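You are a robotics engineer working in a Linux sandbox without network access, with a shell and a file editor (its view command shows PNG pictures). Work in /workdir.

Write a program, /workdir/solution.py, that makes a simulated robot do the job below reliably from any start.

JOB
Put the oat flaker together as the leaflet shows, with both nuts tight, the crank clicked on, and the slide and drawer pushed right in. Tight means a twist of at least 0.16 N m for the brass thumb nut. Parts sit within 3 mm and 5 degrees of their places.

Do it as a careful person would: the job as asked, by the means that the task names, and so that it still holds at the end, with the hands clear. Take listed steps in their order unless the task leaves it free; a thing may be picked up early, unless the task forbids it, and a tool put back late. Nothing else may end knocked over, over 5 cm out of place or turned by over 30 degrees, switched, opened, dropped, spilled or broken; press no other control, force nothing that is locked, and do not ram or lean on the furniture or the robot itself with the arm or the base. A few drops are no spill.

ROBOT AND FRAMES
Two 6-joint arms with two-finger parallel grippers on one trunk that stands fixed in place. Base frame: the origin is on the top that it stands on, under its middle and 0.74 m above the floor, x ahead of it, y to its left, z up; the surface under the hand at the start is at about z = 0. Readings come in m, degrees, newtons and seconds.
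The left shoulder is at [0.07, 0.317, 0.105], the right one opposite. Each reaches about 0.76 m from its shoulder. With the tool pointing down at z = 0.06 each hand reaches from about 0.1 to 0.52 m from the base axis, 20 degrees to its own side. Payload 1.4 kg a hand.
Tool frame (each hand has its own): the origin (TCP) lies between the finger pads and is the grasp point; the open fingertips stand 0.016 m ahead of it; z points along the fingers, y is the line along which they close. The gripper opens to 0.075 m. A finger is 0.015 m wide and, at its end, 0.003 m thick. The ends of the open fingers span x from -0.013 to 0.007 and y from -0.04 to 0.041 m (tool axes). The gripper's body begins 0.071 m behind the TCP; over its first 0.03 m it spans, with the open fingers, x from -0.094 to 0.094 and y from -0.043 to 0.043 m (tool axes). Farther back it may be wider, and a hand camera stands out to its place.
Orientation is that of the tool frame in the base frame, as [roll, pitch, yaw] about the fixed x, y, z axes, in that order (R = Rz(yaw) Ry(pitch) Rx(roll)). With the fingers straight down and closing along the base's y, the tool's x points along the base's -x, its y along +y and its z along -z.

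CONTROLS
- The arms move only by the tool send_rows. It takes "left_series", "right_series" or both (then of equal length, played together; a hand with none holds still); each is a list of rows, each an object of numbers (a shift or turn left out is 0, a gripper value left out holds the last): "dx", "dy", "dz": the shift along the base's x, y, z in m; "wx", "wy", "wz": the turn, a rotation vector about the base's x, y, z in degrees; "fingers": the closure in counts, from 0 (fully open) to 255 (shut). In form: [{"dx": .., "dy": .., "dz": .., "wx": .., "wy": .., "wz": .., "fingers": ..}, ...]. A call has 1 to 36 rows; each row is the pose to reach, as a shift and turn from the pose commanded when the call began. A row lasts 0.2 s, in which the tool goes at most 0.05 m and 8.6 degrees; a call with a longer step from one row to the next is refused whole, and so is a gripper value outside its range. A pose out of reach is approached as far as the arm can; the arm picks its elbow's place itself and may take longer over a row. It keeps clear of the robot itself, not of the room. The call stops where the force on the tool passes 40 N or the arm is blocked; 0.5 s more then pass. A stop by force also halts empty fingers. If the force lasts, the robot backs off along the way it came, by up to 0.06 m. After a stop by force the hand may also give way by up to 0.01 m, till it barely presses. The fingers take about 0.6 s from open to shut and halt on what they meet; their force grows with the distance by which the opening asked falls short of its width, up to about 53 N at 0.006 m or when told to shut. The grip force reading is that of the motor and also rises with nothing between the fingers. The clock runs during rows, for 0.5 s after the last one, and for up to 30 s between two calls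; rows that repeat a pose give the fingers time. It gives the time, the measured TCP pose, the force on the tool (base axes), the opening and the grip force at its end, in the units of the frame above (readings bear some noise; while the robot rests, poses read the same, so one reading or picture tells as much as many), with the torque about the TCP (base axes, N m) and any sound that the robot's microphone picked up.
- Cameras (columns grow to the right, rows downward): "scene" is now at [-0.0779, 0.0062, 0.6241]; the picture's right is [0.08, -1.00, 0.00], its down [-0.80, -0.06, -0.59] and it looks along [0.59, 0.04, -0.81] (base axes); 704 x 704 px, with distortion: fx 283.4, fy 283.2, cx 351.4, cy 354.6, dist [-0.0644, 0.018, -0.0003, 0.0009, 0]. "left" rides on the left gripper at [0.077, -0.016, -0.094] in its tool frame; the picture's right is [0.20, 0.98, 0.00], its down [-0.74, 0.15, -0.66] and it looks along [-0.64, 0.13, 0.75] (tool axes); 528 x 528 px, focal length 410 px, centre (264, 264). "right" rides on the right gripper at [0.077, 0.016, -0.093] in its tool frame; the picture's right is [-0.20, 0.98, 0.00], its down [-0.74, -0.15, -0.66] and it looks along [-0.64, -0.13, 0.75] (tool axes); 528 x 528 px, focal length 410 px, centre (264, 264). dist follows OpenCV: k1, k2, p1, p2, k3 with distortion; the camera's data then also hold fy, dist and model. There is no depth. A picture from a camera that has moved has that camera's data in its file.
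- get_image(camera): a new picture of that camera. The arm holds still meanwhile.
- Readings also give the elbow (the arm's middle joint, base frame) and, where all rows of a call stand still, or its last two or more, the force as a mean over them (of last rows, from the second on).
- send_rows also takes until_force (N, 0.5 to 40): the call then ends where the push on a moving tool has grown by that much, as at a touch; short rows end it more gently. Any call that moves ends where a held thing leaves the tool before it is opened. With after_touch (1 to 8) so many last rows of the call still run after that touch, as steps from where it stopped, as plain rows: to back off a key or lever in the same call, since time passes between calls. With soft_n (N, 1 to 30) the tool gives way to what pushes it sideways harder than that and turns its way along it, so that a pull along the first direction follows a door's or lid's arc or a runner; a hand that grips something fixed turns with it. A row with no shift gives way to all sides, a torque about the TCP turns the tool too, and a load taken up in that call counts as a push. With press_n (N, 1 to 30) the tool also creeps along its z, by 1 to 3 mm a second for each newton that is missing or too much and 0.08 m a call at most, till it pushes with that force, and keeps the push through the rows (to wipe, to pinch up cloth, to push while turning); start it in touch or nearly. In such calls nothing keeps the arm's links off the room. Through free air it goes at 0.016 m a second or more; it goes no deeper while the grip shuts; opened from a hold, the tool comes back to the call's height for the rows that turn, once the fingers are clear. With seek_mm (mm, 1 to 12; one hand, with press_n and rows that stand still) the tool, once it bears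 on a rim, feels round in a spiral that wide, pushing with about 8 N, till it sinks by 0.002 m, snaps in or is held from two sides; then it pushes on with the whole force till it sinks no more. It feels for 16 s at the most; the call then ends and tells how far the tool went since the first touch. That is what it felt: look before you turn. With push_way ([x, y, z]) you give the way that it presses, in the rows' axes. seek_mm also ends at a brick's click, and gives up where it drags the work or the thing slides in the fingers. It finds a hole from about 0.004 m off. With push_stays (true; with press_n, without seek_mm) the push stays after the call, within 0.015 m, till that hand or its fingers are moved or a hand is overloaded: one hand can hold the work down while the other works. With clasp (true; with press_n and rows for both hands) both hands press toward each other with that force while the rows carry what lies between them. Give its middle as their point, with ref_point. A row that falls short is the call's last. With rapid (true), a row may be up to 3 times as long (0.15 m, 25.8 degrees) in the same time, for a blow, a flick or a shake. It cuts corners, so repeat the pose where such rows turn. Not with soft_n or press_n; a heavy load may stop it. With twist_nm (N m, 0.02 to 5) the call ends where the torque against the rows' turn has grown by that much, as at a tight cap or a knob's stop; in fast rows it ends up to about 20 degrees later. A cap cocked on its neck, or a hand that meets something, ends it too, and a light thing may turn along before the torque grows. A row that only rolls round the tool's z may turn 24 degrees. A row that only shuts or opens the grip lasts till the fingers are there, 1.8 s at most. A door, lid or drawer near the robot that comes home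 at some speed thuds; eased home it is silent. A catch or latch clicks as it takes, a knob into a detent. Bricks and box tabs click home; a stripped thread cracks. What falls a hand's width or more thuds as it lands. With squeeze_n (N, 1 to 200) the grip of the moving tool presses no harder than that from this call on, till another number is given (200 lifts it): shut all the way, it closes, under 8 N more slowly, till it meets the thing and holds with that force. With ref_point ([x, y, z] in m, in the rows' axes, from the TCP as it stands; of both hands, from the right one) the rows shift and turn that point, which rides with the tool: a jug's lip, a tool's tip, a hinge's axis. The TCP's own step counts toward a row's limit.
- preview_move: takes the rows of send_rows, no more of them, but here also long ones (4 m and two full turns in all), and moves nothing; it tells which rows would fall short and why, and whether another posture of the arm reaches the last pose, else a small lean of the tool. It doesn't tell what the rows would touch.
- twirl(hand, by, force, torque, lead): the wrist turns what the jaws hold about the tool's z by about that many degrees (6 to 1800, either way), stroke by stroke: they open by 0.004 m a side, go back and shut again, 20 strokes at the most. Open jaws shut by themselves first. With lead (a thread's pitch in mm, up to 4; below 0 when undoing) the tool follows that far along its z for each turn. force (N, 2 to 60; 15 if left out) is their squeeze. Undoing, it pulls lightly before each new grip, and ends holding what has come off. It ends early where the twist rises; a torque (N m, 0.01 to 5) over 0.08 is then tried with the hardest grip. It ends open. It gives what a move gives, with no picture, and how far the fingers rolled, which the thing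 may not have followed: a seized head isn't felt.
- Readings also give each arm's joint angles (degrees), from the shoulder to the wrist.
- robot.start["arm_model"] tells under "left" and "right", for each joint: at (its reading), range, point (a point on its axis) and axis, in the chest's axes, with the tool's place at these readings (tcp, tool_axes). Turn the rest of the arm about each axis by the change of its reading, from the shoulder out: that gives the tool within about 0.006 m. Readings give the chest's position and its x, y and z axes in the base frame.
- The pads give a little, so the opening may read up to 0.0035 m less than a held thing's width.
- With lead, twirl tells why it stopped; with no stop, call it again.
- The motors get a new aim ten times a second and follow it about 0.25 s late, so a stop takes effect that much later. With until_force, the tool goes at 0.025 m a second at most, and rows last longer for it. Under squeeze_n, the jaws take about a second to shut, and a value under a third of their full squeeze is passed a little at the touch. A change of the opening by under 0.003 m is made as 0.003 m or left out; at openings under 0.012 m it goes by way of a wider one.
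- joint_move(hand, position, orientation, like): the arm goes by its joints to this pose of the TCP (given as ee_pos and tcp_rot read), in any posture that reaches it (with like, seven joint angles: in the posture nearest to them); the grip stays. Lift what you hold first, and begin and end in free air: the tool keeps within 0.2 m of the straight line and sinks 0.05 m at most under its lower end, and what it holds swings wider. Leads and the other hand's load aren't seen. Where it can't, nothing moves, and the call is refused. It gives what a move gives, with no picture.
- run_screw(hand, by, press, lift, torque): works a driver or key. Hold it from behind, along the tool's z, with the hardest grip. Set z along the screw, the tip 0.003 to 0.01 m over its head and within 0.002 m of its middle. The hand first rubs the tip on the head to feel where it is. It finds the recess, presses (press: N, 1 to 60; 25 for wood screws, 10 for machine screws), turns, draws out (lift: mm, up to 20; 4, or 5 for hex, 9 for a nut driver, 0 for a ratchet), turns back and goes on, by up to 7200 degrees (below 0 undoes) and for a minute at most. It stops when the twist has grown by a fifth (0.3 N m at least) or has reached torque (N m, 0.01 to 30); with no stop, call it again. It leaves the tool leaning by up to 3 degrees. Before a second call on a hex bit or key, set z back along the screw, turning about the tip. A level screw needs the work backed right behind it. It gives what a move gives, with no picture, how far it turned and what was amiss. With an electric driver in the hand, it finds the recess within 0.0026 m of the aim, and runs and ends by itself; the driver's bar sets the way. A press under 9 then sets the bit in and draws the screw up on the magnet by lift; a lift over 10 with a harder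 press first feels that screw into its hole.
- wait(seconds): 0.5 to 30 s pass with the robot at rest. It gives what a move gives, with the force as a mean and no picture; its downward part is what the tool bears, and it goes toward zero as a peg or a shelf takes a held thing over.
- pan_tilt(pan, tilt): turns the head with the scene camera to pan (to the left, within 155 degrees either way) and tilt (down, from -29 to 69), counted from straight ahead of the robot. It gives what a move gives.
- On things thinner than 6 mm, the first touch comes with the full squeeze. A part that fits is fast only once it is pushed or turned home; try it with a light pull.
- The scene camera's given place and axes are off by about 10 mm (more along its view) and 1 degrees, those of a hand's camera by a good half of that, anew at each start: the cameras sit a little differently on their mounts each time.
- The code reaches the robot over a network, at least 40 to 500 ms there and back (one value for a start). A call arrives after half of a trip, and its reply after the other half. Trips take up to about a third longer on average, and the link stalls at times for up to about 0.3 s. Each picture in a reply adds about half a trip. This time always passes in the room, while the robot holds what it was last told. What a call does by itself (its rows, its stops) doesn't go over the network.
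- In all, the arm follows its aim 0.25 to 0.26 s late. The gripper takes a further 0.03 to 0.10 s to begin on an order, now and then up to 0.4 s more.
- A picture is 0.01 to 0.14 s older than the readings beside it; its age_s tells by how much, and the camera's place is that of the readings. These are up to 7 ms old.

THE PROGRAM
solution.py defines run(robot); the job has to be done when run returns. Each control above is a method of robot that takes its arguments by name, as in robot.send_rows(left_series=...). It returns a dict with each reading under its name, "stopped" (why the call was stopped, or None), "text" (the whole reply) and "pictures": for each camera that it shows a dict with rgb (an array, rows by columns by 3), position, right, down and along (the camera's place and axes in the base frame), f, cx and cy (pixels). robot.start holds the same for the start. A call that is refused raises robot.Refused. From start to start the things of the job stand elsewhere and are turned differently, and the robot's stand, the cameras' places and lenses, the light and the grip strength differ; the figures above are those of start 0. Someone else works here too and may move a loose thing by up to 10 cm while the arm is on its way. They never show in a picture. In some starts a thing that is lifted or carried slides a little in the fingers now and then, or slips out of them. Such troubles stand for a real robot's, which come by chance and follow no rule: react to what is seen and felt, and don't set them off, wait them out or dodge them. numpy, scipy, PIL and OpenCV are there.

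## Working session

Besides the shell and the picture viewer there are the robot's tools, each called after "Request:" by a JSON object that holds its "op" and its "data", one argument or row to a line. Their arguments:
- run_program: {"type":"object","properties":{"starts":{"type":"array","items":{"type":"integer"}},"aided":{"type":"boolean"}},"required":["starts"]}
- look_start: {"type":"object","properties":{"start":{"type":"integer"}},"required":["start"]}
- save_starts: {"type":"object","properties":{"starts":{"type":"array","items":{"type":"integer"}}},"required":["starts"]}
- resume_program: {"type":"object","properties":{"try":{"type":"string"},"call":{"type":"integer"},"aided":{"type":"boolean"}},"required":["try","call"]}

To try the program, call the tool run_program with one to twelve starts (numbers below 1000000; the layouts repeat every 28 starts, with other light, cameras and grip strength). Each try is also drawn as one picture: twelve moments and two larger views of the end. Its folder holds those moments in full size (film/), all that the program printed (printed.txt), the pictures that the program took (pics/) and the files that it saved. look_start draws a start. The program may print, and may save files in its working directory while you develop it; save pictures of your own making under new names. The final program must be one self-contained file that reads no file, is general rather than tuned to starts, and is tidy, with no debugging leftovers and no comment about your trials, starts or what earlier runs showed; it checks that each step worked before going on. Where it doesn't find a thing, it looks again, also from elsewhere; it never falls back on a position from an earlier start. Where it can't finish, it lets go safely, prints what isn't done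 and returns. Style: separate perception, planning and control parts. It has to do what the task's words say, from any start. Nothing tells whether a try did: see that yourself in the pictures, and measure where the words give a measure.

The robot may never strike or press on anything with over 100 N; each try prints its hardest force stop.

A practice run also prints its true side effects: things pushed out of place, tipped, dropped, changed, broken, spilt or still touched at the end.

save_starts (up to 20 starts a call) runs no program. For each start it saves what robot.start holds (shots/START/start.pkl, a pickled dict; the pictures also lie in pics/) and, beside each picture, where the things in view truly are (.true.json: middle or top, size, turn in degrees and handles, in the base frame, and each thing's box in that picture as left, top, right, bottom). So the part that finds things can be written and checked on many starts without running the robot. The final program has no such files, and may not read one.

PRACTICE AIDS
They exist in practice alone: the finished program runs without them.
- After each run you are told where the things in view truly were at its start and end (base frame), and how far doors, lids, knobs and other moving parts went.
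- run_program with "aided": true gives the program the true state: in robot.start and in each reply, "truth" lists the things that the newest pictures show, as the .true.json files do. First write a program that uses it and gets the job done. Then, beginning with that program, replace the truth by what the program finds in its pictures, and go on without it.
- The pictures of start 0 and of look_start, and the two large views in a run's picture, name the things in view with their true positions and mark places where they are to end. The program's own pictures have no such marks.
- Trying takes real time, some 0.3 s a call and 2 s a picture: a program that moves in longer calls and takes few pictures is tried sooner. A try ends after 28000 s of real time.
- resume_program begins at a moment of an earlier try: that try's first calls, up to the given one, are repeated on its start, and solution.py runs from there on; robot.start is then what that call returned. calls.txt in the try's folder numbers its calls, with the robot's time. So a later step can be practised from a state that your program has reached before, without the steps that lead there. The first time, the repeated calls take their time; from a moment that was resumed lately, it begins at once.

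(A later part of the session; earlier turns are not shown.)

```bash
cd /workdir; cat src/j_skills.py src/k_handling.py
```

```text
# =====================================================================================
# Control: travelling and looking
# =====================================================================================


ASIDE, BEHIND = (85, -5, 85, 60, 90, 0), (135, 20, 60, 80, 90, 0)


class Motion:
    """Takes the arms through free air."""

    def __init__(self, robot):
        self.robot = robot
        self.left, self.right = self.arms = Arm(robot, "left"), Arm(robot, "right")
        self.world = World(self.arms)
        self.margin, self.watcher, self.random = 0.04, None, np.random.default_rng(0)

    @staticmethod
    def must(stopped):
        if stopped:
            raise Trouble("an arm was stopped: " + stopped)

    def carried_spheres(self, arm, opening=None):
        spheres, load = arm.spheres(opening), self.world.load(arm)
        spheres = spheres[(spheres[:, 3] > 0.0055) | (spheres[:, 2] > 0.012) | (np.abs(spheres[:, 2]) < 0.003)]
        if load is None:
            return spheres
        return np.vstack([spheres, np.c_[apply(load.grip, load.shape.spheres[:, :3]), load.shape.spheres[:, 3]]])

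    def path(self, arm, joints, opening, caution):
        """Rows of joints that lead to the given ones with the fingers so far apart, or None."""
        space, spheres = Space(self.world, arm, caution=caution), self.carried_spheres(arm, opening)
        for margin in self.margin * np.array([1, 0.5, 0.25]):
            rows = PathPlanner(space, spheres, arm.aim, joints, margin, self.random).path()
            if rows is not None:
                return paced(arm.kin, rows, space.gaps(rows, spheres)[1].min(1))
        return None

    def travel_joints(self, arm, goals, opening=None):
        """Goes to the first of some rows of joints, provided that the arm can go on through the others.

        The fingers go to the opening before or after that, as there is room.
        """
        space, ends = Space(self.world, arm), np.array([arm.aim, goals[0]])
        underway = max((opening, None), key=lambda each: min(*space.room(ends, arm.spheres(each)), 0.012))
        for caution in (0, 0.02, 0.04):
            rows = self.path(arm, goals[0], underway, caution)
            if rows is None:
                log("no path", arm.side, caution)  #D
                break
            if arm.allows(np.vstack([rows, goals])):
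                arm.trail = np.vstack([arm.aim, rows])
                arm.spread(underway)
                self.must(arm.play(rows))
                arm.spread(opening)
                return arm.anchor()
        arm.refused += [(T, np.inf) for T in arm.kin.chain(goals)[0]]
        raise Barred("the %s arm has no way there" % arm.side)

    def travel(self, arm, T, opening=None, beyond=()):
        """Takes a hand to a pose; the other arm makes room, unless one of the two is to watch the other."""
        if self.watcher is None:
            self.park(self.world.other(arm))
        if norm(difference(arm.goal, T) * [1, 1, 1, 0.003, 0.003, 0.003]) > 0.12:
            arm.correction = np.zeros(6)
        self.travel_joints(arm, arm.joints_for([T, *beyond]), opening)

    def park(self, arm, postures=(ASIDE, BEHIND)):
        """Folds an arm away into the first of the postures, unless it is in one of them."""
        postures = [np.array(posture, float) * [1 if arm is self.left else -1, 1, 1, 1, 1, 1] for posture in postures]
        if all(np.abs(arm.aim - joints).max() > 3 for joints in postures):
            arm.correction = np.zeros(6)
            try:
                self.travel_joints(arm, postures[:1])
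            except Barred:
                self.retrace(arm)
                self.travel_joints(arm, postures[:1])

    def retrace(self, arm):
        """Takes an arm that is hemmed in back the way that it came, as far as that is still free."""
        rows = np.vstack([np.linspace(arm.aim, arm.trail[-1], 4), arm.trail[-2::-1]])
        gaps = Space(self.world, arm).gaps(rows, self.carried_spheres(arm))[1].min(1)
        free = np.argmin(np.r_[gaps > min(0.0, gaps[0] - 0.003), False])
        log("retrace", arm.side, len(rows), free, gaps * 1e3)  #D
        self.must(arm.play(rows[:free]))

    def rise(self):
        """Draws both hands up and back from where they begin, before anything is known of the table."""
        for arm in self.arms:
            arm.play(np.linspace(arm.aim, np.r_[arm.aim[0], ASIDE[1:]], 12)[1:], Arm.FULL_OPENING)
            self.park(arm, [BEHIND])

    def nearer_arms(self, point):
        return sorted(self.arms, key=lambda arm: norm(arm.kin.mount[:3, 3] - point))


class Looking(Motion):
    """Brings the cameras to bear on things."""

    def __init__(self, robot):
        super().__init__(robot)
        self.cameras = Cameras(robot, self.world)

    def look(self, arm, target, distance, elevation, azimuth=None, skip=()):
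        """A picture of the target by a hand's camera, or None if that hand has no view of it."""
        opening = None if self.world.load(arm) else Arm.FULL_OPENING
        for T in viewpoints(self.world, arm, target, distance, elevation, azimuth, self.margin, skip):
            try:
                self.travel(arm, T, opening)
            except Trouble:
                continue
            return self.cameras.of_hand(arm)
        return None

    def overview(self, pan=0):
        for arm in self.arms:
            self.park(arm, [BEHIND])
        return self.cameras.of_head(pan)

    def take_stock(self, pan):
        """Finds out anew what stands where; gives the picture that shows the most of it."""
        picture = self.overview(pan)
        self.world.forget()
        Stocktaking(self.world, picture).find_all()
        for side in BOTH:
            if any(map(self.world.missing, SET_OUT)):
                Stocktaking(self.world, self.overview(pan + 25 * side)).find_all()
        self.world.things.append(obstacle(shift(self.world.table[1, 0]), (40, 100), (-900, 900), (0, 900)))
        return picture

    def survey(self):
        """Finds the frame, learns from it how the arms and the cameras differ from their readings, and takes stock."""
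        self.rise()
        for pan in (0, 12, -12):
            self.world.frame = None
            picture = self.take_stock(pan)
            self.world.frame = next(iter(self.world.named("frame")), None)
            if self.world.frame and self.calibrate():
                self.cameras.align_head(picture)
                return self.take_stock(pan)
        raise Trouble("the frame cannot be made out")

    def calibrate(self):
        """Looks at the frame from several sides with each hand, to learn where the hands truly are; tells if it could."""
        calibration, frame = Calibration(self.world), self.world.frame
        for arm, side in zip(self.arms, BOTH):
            self.margin, mounted = 0.045, 0.0
            for distance, elevation, azimuth in ((0.26, 35, 45), (0.2, 25, 80), (0.2, 55, 120), (0.2, 15, 15),
                                                 (0.3, 55, 70), (0.17, 25, 45), (0.2, 50, 0)):
                picture = self.look(arm, apply(frame.place, [0, 0, 0.09]), distance, elevation, -side * azimuth, [frame])
                if picture is None:
                    continue
                if mounted < 0.85:
                    mounted, arm.camera = max((mounted, arm.camera), camera_on_hand(arm, picture), key=lambda p: p[0])
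                    picture = self.cameras.of_hand(arm)
                spreads = np.array([0.008] * 3 + [2.5] * 3)
                support, T = find_anyhow(picture, FRAME, inverse(picture.pose) @ frame.place, spreads, 90)
                if support > 0.55:
                    calibration.add(arm, T)
                    self.margin = 0.035
            if len(calibration.sightings[arm]) < 3:
                return False
        self.margin = 0.02
        return True

    def locate(self, thing, reach=0.03, most=180):
        """Looks at a loose thing from nearby, and fixes its pose and those of its neighbours."""
        for arm in self.nearer_arms(thing.middle):
            picture = self.look(arm, thing.middle, 0.14 + 1.5 * thing.shape.radius, 50, skip=[thing])
            found = picture and find_on_table(self.world, picture, thing, reach + 0.015 * thing.tumbled, most)
            if found: show(found, "locate " + thing.kind.name)  #D
            if found and found.support[thing] > (0.42 if thing.kind.name in STANDS else 0.5) and found.count[thing] > 60:
                found.accept()
                thing.tumbled = False
                self.refresh_near(picture, thing)
                if thing.kind.name != "hopper" or thing.askew or self.find_slot(thing, picture):
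                    return
        self.world.lose(thing)
        raise Trouble("the %s is not where it lay" % thing.kind.name)

    def find_slot(self, hopper, picture):
        """Settles at which end the hopper has its slot; but for that it looks the same both ways round."""
        views = [(arm, end) for arm in self.nearer_arms(hopper.middle) for end in BOTH]
        views.sort(key=lambda view: view[1] * hopper.place[:3, 0] @ unit(hopper.middle - view[0].kin.mount[:3, 3]))
        while True:
            for end in BOTH * (picture is not None):
                darkness = slot_darkness(self.world, picture, hopper, end)
                log("slot", end, darkness)  #D
                if darkness is not None and not 0.1 < darkness < 0.25:
                    if (darkness > 0.1) == (end > 0):
                        hopper.place = hopper.place @ turn(Z, 180)
                    return True
            if not views:
                return False
            arm, end = views.pop(0)
            slot = apply(hopper.place, [0.048 * end, 0, 0.022])
            picture = self.look(arm, slot, 0.2, 30, yaw_of(hopper.place) + 90 * (1 + end))
            if picture is not None:
                find_again(self.world, picture, hopper).accept()

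    def refresh_near(self, picture, thing):
        for other in self.world.things:
            if self.world.is_loose(other) and 0 < norm(other.middle - thing.middle) < other.shape.radius + 0.15:
                found = Adjustment(self.world, [picture], {other: ON_TABLE}, reaches=(24, 10, 5, 3, 2, 2))
                if found.support[other] > 0.55 and found.count[other] > 40 and norm(found.moved(other)) < 0.025:
                    other.place = found.poses[other]

    def search(self, kind, last_seen=None):
        """Looks for a missing thing: where it was last seen, from the head, and behind what stands tall."""
        count = len(self.world.named(kind.name))

        def found_in(picture):
            if picture is not None:
                least = 0.9 if kind.shape.radius < 0.04 else 0.8
                Stocktaking(self.world, picture).find([kind], kind.name not in STANDS, least)
            return len(self.world.named(kind.name)) > count

        def found_near(spot):
            return any(found_in(self.look(arm, spot * [1, 1, 0] + 0.02 * Z, 0.28, 65)) for arm in self.nearer_arms(spot))

        picture = self.overview()
        if found_in(picture) or last_seen is not None and found_near(last_seen):
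            return True
        tall = [thing for thing in self.world.things if thing.kind.name in KINDS and 0.04 < thing.top < 0.26]
        tops = [thing.middle * [1, 1, 0] + Z * thing.top for thing in sorted(tall, key=lambda each: -each.top)]
        return any(found_near(picture.on_table(picture.project(apply(inverse(picture.pose), top)))) for top in tops)

    def sight(self, thing, *anchors):
        """Fixes where a held thing is in the hand, and where the hand is against the anchors."""
        pictures = [self.cameras.of_hand(arm) for arm in (thing.holder, self.watcher) if arm]
        seen = find_in_hand(self.world, pictures, thing, anchors)
        show(seen, "sight")  #D
        return seen.support[thing]

    def look_at_seat(self, arm, seat, point, farther=1.0):
        """A picture of a point at a seat, from the side of the flaker that the arm is on; or None."""
        distance, elevation, azimuth = seat.view or (0.17, 35, 55)
        azimuth = yaw_of(self.world.frame.place) + (azimuth if arm is self.right else -azimuth)
        near = [thing for thing in self.world.things if thing.distance(point[None])[0] < 0.025]
        picture = self.look(arm, point, farther * distance, elevation, azimuth, near)
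        if picture is not None:
            align(self.world, picture, seat.base)
        return picture

    def watch(self, thing, seat):
        """Has the free hand look on as a held part goes into its seat, from where it is not in the way."""
        arm, self.watcher = thing.holder, self.world.other(thing.holder)
        tools = [place @ inverse(thing.grip) for place in (*map(seat.at, seat.entry), seat.place)]
        rows = arm.joints_for(tools + [seat.backed_off(tools[-1])])
        for farther in (1.0, 1.3, 1.6):
            if self.look_at_seat(self.watcher, seat, seat.mouth - 0.005 * seat.inward, farther) and arm.allows(rows):
                return
        self.watcher = None
        self.park(self.world.other(arm))

    def inspect(self, thing, seat, arms=(), out=0.0):
        """Tells whether a part sits well, as seen by these arms from where they are or else from the side."""
        def views():
            if arms:
                yield [self.cameras.of_hand(arm) for arm in arms]
            self.watcher = None
            for arm in self.nearer_arms(thing.middle):
                yield list(filter(None, [self.look_at_seat(arm, seat, thing.middle)]))

        seen = False
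        for pictures in filter(None, views()):
            found = find_in_seat(self.world, pictures, thing, seat)
            show(found, "inspect")  #D
            if found.support[thing] > 0.5 and found.count[thing] > 25 and found.support[seat.base] > 0.3:
                seen = found.accept()
                log("error", thing.kind.name, difference(seat.home, thing.place) * U)  #D
                if seat.holds(thing, out):
                    return True
        if not seen:
            self.world.lose(thing)
            raise Trouble("the %s is not in its place" % thing.kind.name)
        return False

    def steady(self, arm, *anchors):
        """Fixes where an empty hand is against the anchors."""
        align(self.world, self.cameras.of_hand(arm), *anchors)
# =====================================================================================
# Control: picking up, putting down and putting in
# =====================================================================================


class Handling(Looking):
    """What the two arms can do with one part at a time."""

    def approach(self, thing, plan):
        """Plans till a hand may hover over a thing for the first of the moves; gives those moves, or None."""
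        for _ in range(15):
            moves = plan()
            if moves is None:
                break
            arm, grasp, stop = moves[0][:3]
            log("moves", thing.kind.name, thing.middle * 1e3, [(m.arm.side, m.grasp, (m.target.place @ thing.kind.grasps[m.grasp])[:3, 2], m.target.place[:2, 3] * 1e3) for m in moves])  #D
            tool = thing.pose @ thing.kind.grasps[grasp]
            try:
                self.travel(arm, stop.backed_off(tool), thing.kind.widths[grasp] + 2 * stop.gap, [tool])
            except Barred:
                continue
            return moves
        return None

    def pick(self, thing, move):
        """Takes up the thing on the table that a hand hovers over, by a last look unless it is hidden from there."""
        found = find_again(self.world, self.cameras.of_hand(move.arm), thing)
        show(found, "before grasp")  #D
        if found.count[thing] > 20:
            if found.support[thing] < 0.4:
                move.arm.refused.append((thing.pose @ thing.kind.grasps[move.grasp], 1.0))
                raise Trouble("the %s is no longer where it lay" % thing.kind.name)
            found.accept()
        self.take(thing, move, move.source.way)

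    def retake(self, thing, seat):
        """Takes a part out of its seat again."""
        moves = self.approach(thing, lambda: plan_retaking(self.world, thing, seat))
        if moves is None:
            raise Trouble("no hand can get at the %s" % thing.kind.name)
        self.steady(moves[0].arm, seat.base, thing)
        self.take(thing, moves[0], (seat.out(thing.pose) - seat.out(seat.route[0])) * seat.inward)

    def take(self, thing, move, away):
        arm, kind = move.arm, thing.kind
        grasp, width = kind.grasps[move.grasp], kind.widths[move.grasp]
        if arm.settle(thing.pose @ grasp) or norm(difference(arm.pose, thing.pose @ grasp)[:3]) > 0.006:
            arm.refused.append((thing.pose @ grasp, 4.0))
            arm.line(move.source.backed_off(thing.pose @ grasp))
            raise Trouble("the hand cannot get at the %s" % kind.name)
        arm.fingers(0, squeeze_n=50)
        miss = difference(np.eye(4), inverse(arm.pose) @ thing.pose @ grasp)
        log("closed", arm.opening * 1e3, width * 1e3, miss * U, arm.force)  #D
        if not -0.004 < arm.opening - width < 0.003:
            arm.refused.append((thing.pose @ grasp, 2.0))
            self.withdraw(arm, move.source)
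            raise Trouble("the fingers missed the %s" % kind.name)
        thing.holder, thing.grasp, thing.width, arm.snapped = arm, move.grasp, arm.opening, False
        thing.grip = thing.grasped = displaced(np.eye(4), miss * [1, 0, 1, 0, 1, 0]) @ inverse(grasp)
        arm.weight, arm.centre = WEIGHTS[kind.name], apply(thing.grip, thing.shape.middle)
        self.lead(thing, between(thing.pose, pose(away) @ thing.pose, 0.012))
        self.sight(thing)

    def withdraw(self, arm, stop):
        arm.weight = 0.0
        arm.fingers(arm.opening + 2 * stop.gap + 0.001)
        arm.line(stop.backed_off(arm.goal))

    def let_go(self, thing, stop):
        arm, thing.place, thing.holder = thing.holder, thing.pose, None
        self.withdraw(arm, stop)

    def carry(self, thing, stop):
        """Takes a held thing to where the route to a stop begins."""
        tools = [place @ inverse(thing.grip) for place in (*stop.route, stop.place)]
        self.travel(thing.holder, tools[0], beyond=tools[1:])

    def put_down(self, thing, stop):
        arm = thing.holder
        self.carry(thing, stop)
        arm.line(lifted(stop.place, -0.002) @ inverse(thing.grip), step=0.01)
        self.let_go(thing, stop)
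        thing.place = stop.place
        thing.tumbled = all(stop.place[2, :3] @ lying[2, :3] < 0.99 for lying in thing.kind.lying)

    def fetch(self, thing, seats):
        """Takes a loose thing in a grasp that suits one of the seats; gives that seat.

        A hopper is stood up first, since only then can its front be told from its back.
        """
        for _ in range(7):
            self.locate(thing)
            targets = [] if thing.kind.name == "hopper" and thing.askew else seats
            moves = self.approach(thing, lambda: plan_moves(self.world, thing, targets))
            if moves is None:
                if not any(self.remove(other, thing.middle) for other in blockers(self.world, thing, targets)):
                    self.shove(thing)
                continue
            self.pick(thing, moves[0])
            if moves[0].target in seats:
                return moves[0].target
            self.put_down(thing, moves[0].target)
        raise Trouble("the %s does not come to lie as needed" % thing.kind.name)

    def remove(self, thing, point):
        """Moves a loose thing well away from a point; tells whether that could be done."""
        self.locate(thing)
        moves = self.approach(thing, lambda: plan_removal(self.world, thing, point))
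        if moves:
            self.pick(thing, moves[0])
            self.put_down(thing, moves[0].target)
        return bool(moves)

    def shove(self, thing):
        """Pushes a thing that no hand can take along the table, with shut fingertips."""
        for start, stroke in [] if thing.kind.name in STOOD else shoves(self.world, thing):
            for arm, tool in pushing_poses(self.world, thing, start, stroke, 0.035 * Z, 125):
                try:
                    self.travel(arm, lifted(tool, 0.035), 0.0, [tool, pose(stroke) @ tool])
                except Barred:
                    continue
                log("shove", thing.kind.name, thing.middle * 1e3, stroke * 1e3, arm.side, tool[:3, 2])  #D
                self.steady(arm, thing)
                stopped = arm.settle(tool) or arm.line(pose(stroke) @ tool, 0.006)
                arm.line(pose(0.035 * Z - 0.008 * unit(stroke)) @ arm.goal)
                thing.place, thing.tumbled = pose(stroke - 0.01 * unit(stroke)) @ thing.place, True
                return self.must(stopped)
        raise Trouble("no hand can take the %s" % thing.kind.name)

    def lead(self, thing, places, seat=None, pushes=0.0):
        """Leads a held thing through poses, pushing it into the seat with so many newtons."""
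        arm, tools = thing.holder, [place @ inverse(thing.grip) for place in places]
        if seat is None:
            return self.must(arm.through(tools))
        arm.count_from_here()
        point = apply(thing.grip @ inverse(seat.home), seat.edge)
        return self.must(arm.through(tools, forces=np.outer(pushes, seat.inward), point=point))

    def hover(self, thing, seat, misses):
        """Brings a held part over the mouth of its seat and gives the poses that lead in from there.

        They make up for a part of what the arm has missed by, and stray the more the more tries have failed.
        """
        stray = np.cross(seat.inward, self.random.normal(0, min(len(misses), 6) * 0.0003, 3))
        places = [pose(stray) @ seat.at(row) for row in seat.entry]
        thing.holder.settle(places[0] @ inverse(thing.grip))
        self.sight(thing, seat.base)
        miss = np.clip(difference(places[0], thing.pose)[:3], -0.004, 0.004)
        misses.append(miss - seat.inward * (miss @ seat.inward))
        log("hover", difference(places[0], thing.pose) * U, stray * 1e3)  #D
        return [pose(-0.5 * np.mean(misses, 0)) @ place for place in places[1:]]

    def enter(self, thing, seat):
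        """Gets a held part started in its seat, trying again where it stays on the rim."""
        misses = []
        self.carry(thing, seat)
        for attempt in range(8):
            if attempt == (0 if seat.view else 2):
                self.watch(thing, seat)
            if attempt == 0:
                self.sight(thing, seat.base)
            places = self.hover(thing, seat, misses)
            self.lead(thing, places + places[-1:], seat, np.r_[np.zeros(len(places) - 2), 0.5, 1, 1] * seat.push)
            short = seat.out(thing.pose) - seat.out(seat.route[-1])
            log("entered", attempt, "short %.1f" % (short * 1e3), difference(seat.route[-1], thing.pose) * U, thing.holder.force)  #D
            if short < seat.lag:
                return
            clear = pose(-0.006 * seat.inward) @ thing.pose
            self.lead(thing, [clear] + between(clear, seat.route[0], 0.004, 4))
        raise Trouble("the %s does not go in" % thing.kind.name)

    def sink(self, thing, seat):
        """Takes a part that has entered its seat as far as the hand goes along, rocking it where it sticks."""
        goal = seat.out(seat.place)
        self.lead(thing, between(seat.out_by(seat.out(thing.pose)), seat.out_by(goal - 0.002), 0.005))
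        for rocking in (1.5, 3, 3, 4, 4, 4):
            log("sunk", rocking, "short %.1f" % ((seat.out(thing.pose) - goal) * 1e3), difference(seat.place, thing.pose) * U, thing.holder.force)  #D
            if seat.out(thing.pose) < 1.2 * goal + 0.0012:
                break
            deeper = seat.out_by(max(goal - 0.002, seat.out(thing.pose) - 0.008))
            rocked = [displaced(deeper, np.r_[0, 0, 0, sign * rocking * axis]) for axis in seat.axes.T for sign in BOTH]
            self.lead(thing, rocked + between(deeper, seat.out_by(max(goal - 0.002, seat.out(deeper) - 0.005)), 0.005))
        self.lead(thing, [seat.out_by(seat.out(thing.pose))])
        if seat.out(thing.pose) > 1.2 * goal + 0.005:
            raise Trouble("the %s sticks" % thing.kind.name)

    def draw_out(self, thing, seat):
        """Takes a held part back to where it is clear of its seat."""
        length = seat.out(seat.route[0]) - seat.out(thing.pose)
        if length > 0 and seat.distance(thing) < seat.depth + 0.03:
            self.lead(thing, between(thing.pose, pose(-length * seat.inward) @ thing.pose, 0.008))

    def still_held(self):
        """After a failed step, strikes off what has slipped out of a hand; gives what has not, or None."""
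        self.watcher = None
        for thing in filter(None, map(self.world.load, self.arms)):
            if not thing.dropped:
                return thing
            thing.holder.weight, thing.place, thing.holder = 0.0, thing.pose, None
            self.world.lose(thing)
        return None

    def find_lost(self):
        while self.world.lost:
            thing = self.world.lost.pop()
            self.search(thing.kind, thing.middle)

    def set_aside(self, thing):
        """Puts a held thing down on the table; a guard, which would not stand there, goes back into its block."""
        if thing.kind.name == "guard":
            stops = [seat for block in self.world.named("guard block") for seat in block_seats(block)
                     if not self.world.taken(apply(seat.home, thing.shape.middle), thing)]
        else:
            stops = table_halts(self.world, thing, thing.kind.lying)
        for stop in stops_in_reach(self.world, thing, stops)[:8]:
            try:
                return self.put_down(thing, stop) if stop.mouth is None else self.put_back(thing, stop)
            except Barred:
                continue
        raise Trouble("there is no room to put the %s down" % thing.kind.name)

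    def put_back(self, thing, seat):
        self.enter(thing, seat)
        self.sink(thing, seat)
        self.let_go(thing, seat)
        thing.place, self.watcher = seat.home, None

    def loose_parts(self, name):
        """The loose parts of a kind, the nearest to the frame first."""
        stand = KINDS.get(STOOD.get(name))
        if stand and not self.world.named(STANDS[stand.name][0][0]) and (self.world.named(stand.name) or self.search(stand)):
            self.locate(self.world.named(stand.name)[0], 0.08, 60)
            self.world.unpack(self.world.named(stand.name)[0])
        if not self.world.loose(name) and not self.search(KINDS[name]):
            raise Trouble("no %s is to be found" % name)
        return sorted(self.world.loose(name), key=lambda thing: norm(thing.middle - self.world.frame.middle))
```

```bash
cd /workdir; cat src/l_fastening.py src/m_job.py
```

```text
# =====================================================================================
# Control: screwing and pushing home
# =====================================================================================


class Fastening(Handling):
    """What makes a part fast once it has been put in."""

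    TIGHT = 0.36

    def start_thread(self, nut, seat):
        """Sets a held nut on its stud.  The thread has caught when a light pull leaves the nut there."""
        misses = []
        for _ in range(10):
            self.carry(nut, seat)
            self.sight(nut, seat.base)
            places = self.hover(nut, seat, misses)
            self.lead(nut, places + places[::-1] + [pose(-0.004 * seat.inward) @ places[0]])
            log("pulled", len(misses) - 1, difference(seat.place, nut.pose) * U, nut.holder.force)  #D
            if seat.out(nut.pose) < seat.depth:
                return self.lead(nut, [seat.place])
        raise Trouble("the nut does not catch on its thread")

    def screw_down(self, nut, seat):
        """Turns a nut down stroke by stroke, with a grip that slips before it could harm the thread."""
        arm, tools = turning_strokes(self.world, nut)
        if tools is None or len(tools) < 5:
            raise Trouble("no hand can turn the nut")
        log("strokes", arm.side, len(tools), tools[0][2, 2])  #D
        advance = THREAD_PITCH * MM * abs(wrap(yaw_of(tools[-1]) - yaw_of(tools[0]))) / 360
        self.travel(arm, lifted(nut.place @ tools[len(tools) // 2], 0.02), 0.034)
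        self.steady(arm, self.world.frame)
        poses = list(nut.place @ tools)
        back = poses[len(poses) // 2:0:-1]
        strokes = (seat.out(nut.place) + 0.0015) / advance
        for stroke in range(int(1.1 * strokes) + 8):
            rows = [lifted(T, 0.004) for T in back] + [lifted(poses[0], 0.001), poses[0], poses[0]]
            self.must(arm.through(rows, opening=0.033, squeeze_n=200))
            self.must(arm.through(poses[:2], opening=0, squeeze_n=34))
            log("stroke", "%.2f" % arm.twist, arm.opening * 1e3, difference(poses[1], arm.pose) * U)  #D
            if not 0.02 < arm.opening < 0.026:
                raise Trouble("the fingers missed the nut")
            if arm.twist < 0.11 and stroke < 1.1 * strokes:
                self.must(arm.through(poses[2:]))
                nut.place = lifted(nut.place, -min(advance, seat.out(nut.place)))
                poses = list(nut.place @ tools)
                back = poses[:0:-1]
            elif self.tighten(arm, poses[1:]):
                nut.place = seat.home
                return self.withdraw(arm, seat)
            else:
                back = poses[min(5, len(poses) - 1):0:-1]
        self.withdraw(arm, seat)
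        raise Trouble("the nut does not get tight")

    def tighten(self, arm, poses):
        """Turns on in small steps with a hard grip; tells whether the nut took the full twist."""
        arm.fingers(0, squeeze_n=200)
        for T in [T for a, b in zip(poses[:4], poses[1:]) for T in between(a, b, 1, 2.1)]:
            self.must(arm.through([T]))
            log("tighten", "%.2f" % arm.twist, arm.torque[2])  #D
            if arm.twist > self.TIGHT:
                self.must(arm.through([arm.pose]))
                return True
        return False

    def click_on(self, crank, seat):
        """Pushes a held crank along its axle, harder and harder, till it snaps on."""
        arm, places = crank.holder, [seat.out_by(-0.001)] * 6
        arm.fingers(0, squeeze_n=200)
        try:
            for force in range(4, 56, 4):
                self.lead(crank, places, seat, np.linspace(force - 4, force, 7)[1:])
                log("push", force, difference(seat.home, crank.pose) * U, crank.holder.force)  #D
                if arm.snapped or seat.out(crank.pose) > 0.005 or norm(arm.force) > 33:
                    break
            self.lead(crank, places, seat, np.linspace(force, 0, 7)[1:])
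        except Trouble:
            if not arm.snapped:
                raise

    def push(self, thing, seat, point, stroke, forces, most=60):
        """Pushes a point of a thing with shut fingertips: by the stroke, then with each force; tells if it snapped."""
        for arm, tool in pushing_poses(self.world, thing, point, stroke, -0.02 * unit(stroke), most):
            try:
                self.travel(arm, pose(-0.02 * unit(stroke)) @ tool, 0.0, [tool, pose(stroke) @ tool])
            except Trouble:
                continue
            self.steady(arm, seat.base, thing)
            arm.snapped = False
            arm.settle(tool)
            for force in forces:
                poses = between(arm.goal, pose(stroke) @ tool, 0.004) + [pose(stroke) @ tool] * 2
                stopped = arm.through(poses, forces=force * unit(stroke), point=PUSH_POINT)
                log("pushed", force, stopped, difference(pose(stroke) @ tool, arm.pose) * U, arm.force)  #D
                if arm.snapped or stopped:
                    break
            arm.through([arm.goal] * 2, forces=np.outer([force / 2 * (not stopped), 0], unit(stroke)), point=PUSH_POINT)
            arm.line(pose(stroke - 0.025 * unit(stroke)) @ tool)
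            return arm.snapped
        raise Trouble("no hand can push the %s" % thing.kind.name)

    def press_on(self, crank, seat):
        """Pushes the hub of a crank that hangs on its axle till it snaps, or is seen to be right on."""
        hub = apply(crank.place, [0, -0.0197, 0])
        snapped = self.push(crank, seat, hub, 0.002 * seat.inward, (8, 14, 20, 26, 32, 36), 35)
        if not self.inspect(crank, seat) or not snapped and seat.out(crank.place) > 0.001:
            raise Trouble("the crank does not click on")

    def push_home(self, thing, seat, handle):
        """Pushes a part that runs in a guide right in, by a point of it given in millimetres."""
        for forces, doubt in (((3, 7), 0.0016), ((7, 12), 0.002), ((7, 12), seat.slack)):
            stroke = seat.inward * (seat.out(thing.place) + 0.0015)
            self.push(thing, seat, apply(thing.place, np.array(handle) * MM), stroke, forces)
            thing.place = seat.home
            if self.inspect(thing, seat) and seat.out(thing.place) < doubt:
                return
        raise Trouble("the %s does not go right in" % thing.kind.name)
# =====================================================================================
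# The job
# =====================================================================================


class Step:
    """One part to put in, and how far that has got."""

    def __init__(self, title, name, seats, *details):
        self.title, self.name, self.make_seats, self.details = title, name, seats, details
        self.part = self.seat = None
        self.snapped = self.done = False

    def seats(self, world):
        on_hopper = self.name in ("slide", "lid")
        return self.make_seats(world.named("hopper")[0] if on_hopper else world.frame, *self.details)


def leaflet():
    ends, sides = ((1, "back"), (-1, "front")), ((1, "left"), (-1, "right"))
    steps = [Step("%s %s bush" % (a, b), "bush", bush_seats, end, side) for end, a in ends for side, b in sides]
    steps += [Step(name, name, roller_seats, end, name) for end, name in ((1, "short roller"), (-1, "long roller"))]
    steps += [Step(word + " guard", "guard", guard_seats, end) for end, word in ends]
    steps += [Step(word + " " + name, name, seats, side) for name, seats in (("clamp", clamp_seats), ("nut", nut_seats))
              for side, word in sides]
    last = {"crank": crank_seats, "hopper": hopper_seats, "slide": slide_seats, "drawer": drawer_seats, "lid": lid_seats}
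    return steps + [Step(name, name, seats) for name, seats in last.items()]


class Job(Fastening):
    """Goes through the leaflet."""

    ATTEMPTS = 10
    HANDLES = {"slide": (-15.5, 0, 8), "drawer": (-30.1, 0, 29.8)}

    def __init__(self, robot):
        super().__init__(robot)
        self.steps = leaflet()

    def run(self):
        try:
            self.survey()
            for step in self.steps:
                self.persist(step)
        except Exception as trouble:
            print("Gave up: %s." % trouble)
            print("Not done: %s." % ", ".join(step.title for step in self.steps if not step.done))
            log("GAVE UP", traceback.format_exc())  #D
        else:
            print("The flaker is put together.")
        self.stand_clear()
        log("END")  #D

    def persist(self, step):
        """Whatever goes wrong in a step, tries it again from what is then seen and felt."""
        for attempt in range(self.ATTEMPTS):
            if attempt % 4 == 0:
                self.left.refused, self.right.refused = [], []
            try:
                return self.carry_out(step, attempt)
            except Exception:
                log("TROUBLE", step.title, sys.exc_info()[1] if isinstance(sys.exc_info()[1], Trouble) else "BUG " + traceback.format_exc())  #D
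                if attempt == self.ATTEMPTS - 1:
                    raise

    def carry_out(self, step, attempt):
        """Takes a step on from wherever earlier attempts have left it."""
        seats, held = step.seats(self.world), self.still_held()
        usable = held and held.kind.name == step.name and stops_in_reach(self.world, held, seats)
        if held and (not usable or attempt % 3 == 0 and step.name != "guard"):
            held = self.set_aside(held)
        self.find_lost()
        if held:
            self.put_in(step, held, usable[attempt % len(usable)])
        elif step.part not in self.world.things:
            parts = self.loose_parts(step.name)
            thing = parts[attempt // 3 % len(parts)]
            self.clear_way(thing, seats)
            self.put_in(step, thing, self.fetch(thing, seats))
        elif not self.inspect(step.part, step.seat, out=step.seat.play):
            self.retake(step.part, step.seat)
            self.put_in(step, step.part, step.seat)
        self.make_fast(step)
        self.watcher, step.done = None, True

    def clear_way(self, thing, seats):
        """Moves the loose parts aside that lie where this one is to go."""
        places = [place for seat in seats for place in (seat.home, seat.route[0])]
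        for other in in_the_way(self.world, thing.shape, places, thing):
            if not self.remove(other, places[1][:3, 3]):
                self.shove(other)

    def put_in(self, step, thing, seat):
        """Puts a held part into its seat, lets go and sees that it sits there."""
        arm, step.part, thing.fitted = thing.holder, None, False
        try:
            if step.name == "nut":
                self.start_thread(thing, seat)
            else:
                self.enter(thing, seat)
                self.sink(thing, seat)
            if step.name == "crank":
                self.click_on(thing, seat)
        except Trouble:
            if not thing.dropped:
                self.draw_out(thing, seat)
                raise
            if seat.distance(thing) > seat.depth + 0.005:
                raise
        self.let_go(thing, seat)
        step.part, step.seat, step.snapped, thing.fitted = thing, seat, arm.snapped, True
        if not self.inspect(thing, seat, list(filter(None, (arm, self.watcher))), seat.play):
            raise Trouble("the %s sits badly" % step.name)
        self.watcher = None

    def make_fast(self, step):
        thing, seat = step.part, step.seat
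        if step.name == "nut":
            thing.place = seat.out_by(seat.out(thing.place))
            self.screw_down(thing, seat)
        elif step.name == "crank" and not step.snapped:
            self.press_on(thing, seat)
        elif step.name in self.HANDLES:
            self.push_home(thing, seat, self.HANDLES[step.name])
        if step.name != "hopper":
            thing.place = seat.resting(thing.place)

    def stand_clear(self):
        """Leaves both hands empty and folded away."""
        def empty_hands():
            held = self.still_held()
            if held:
                self.set_aside(held)

        for action in (empty_hands, lambda: self.park(self.left), lambda: self.park(self.right)):
            try:
                action()
            except Exception as trouble:
                print("Could not stand clear: %s." % trouble)


def run(robot):
    Job(robot).run()
```

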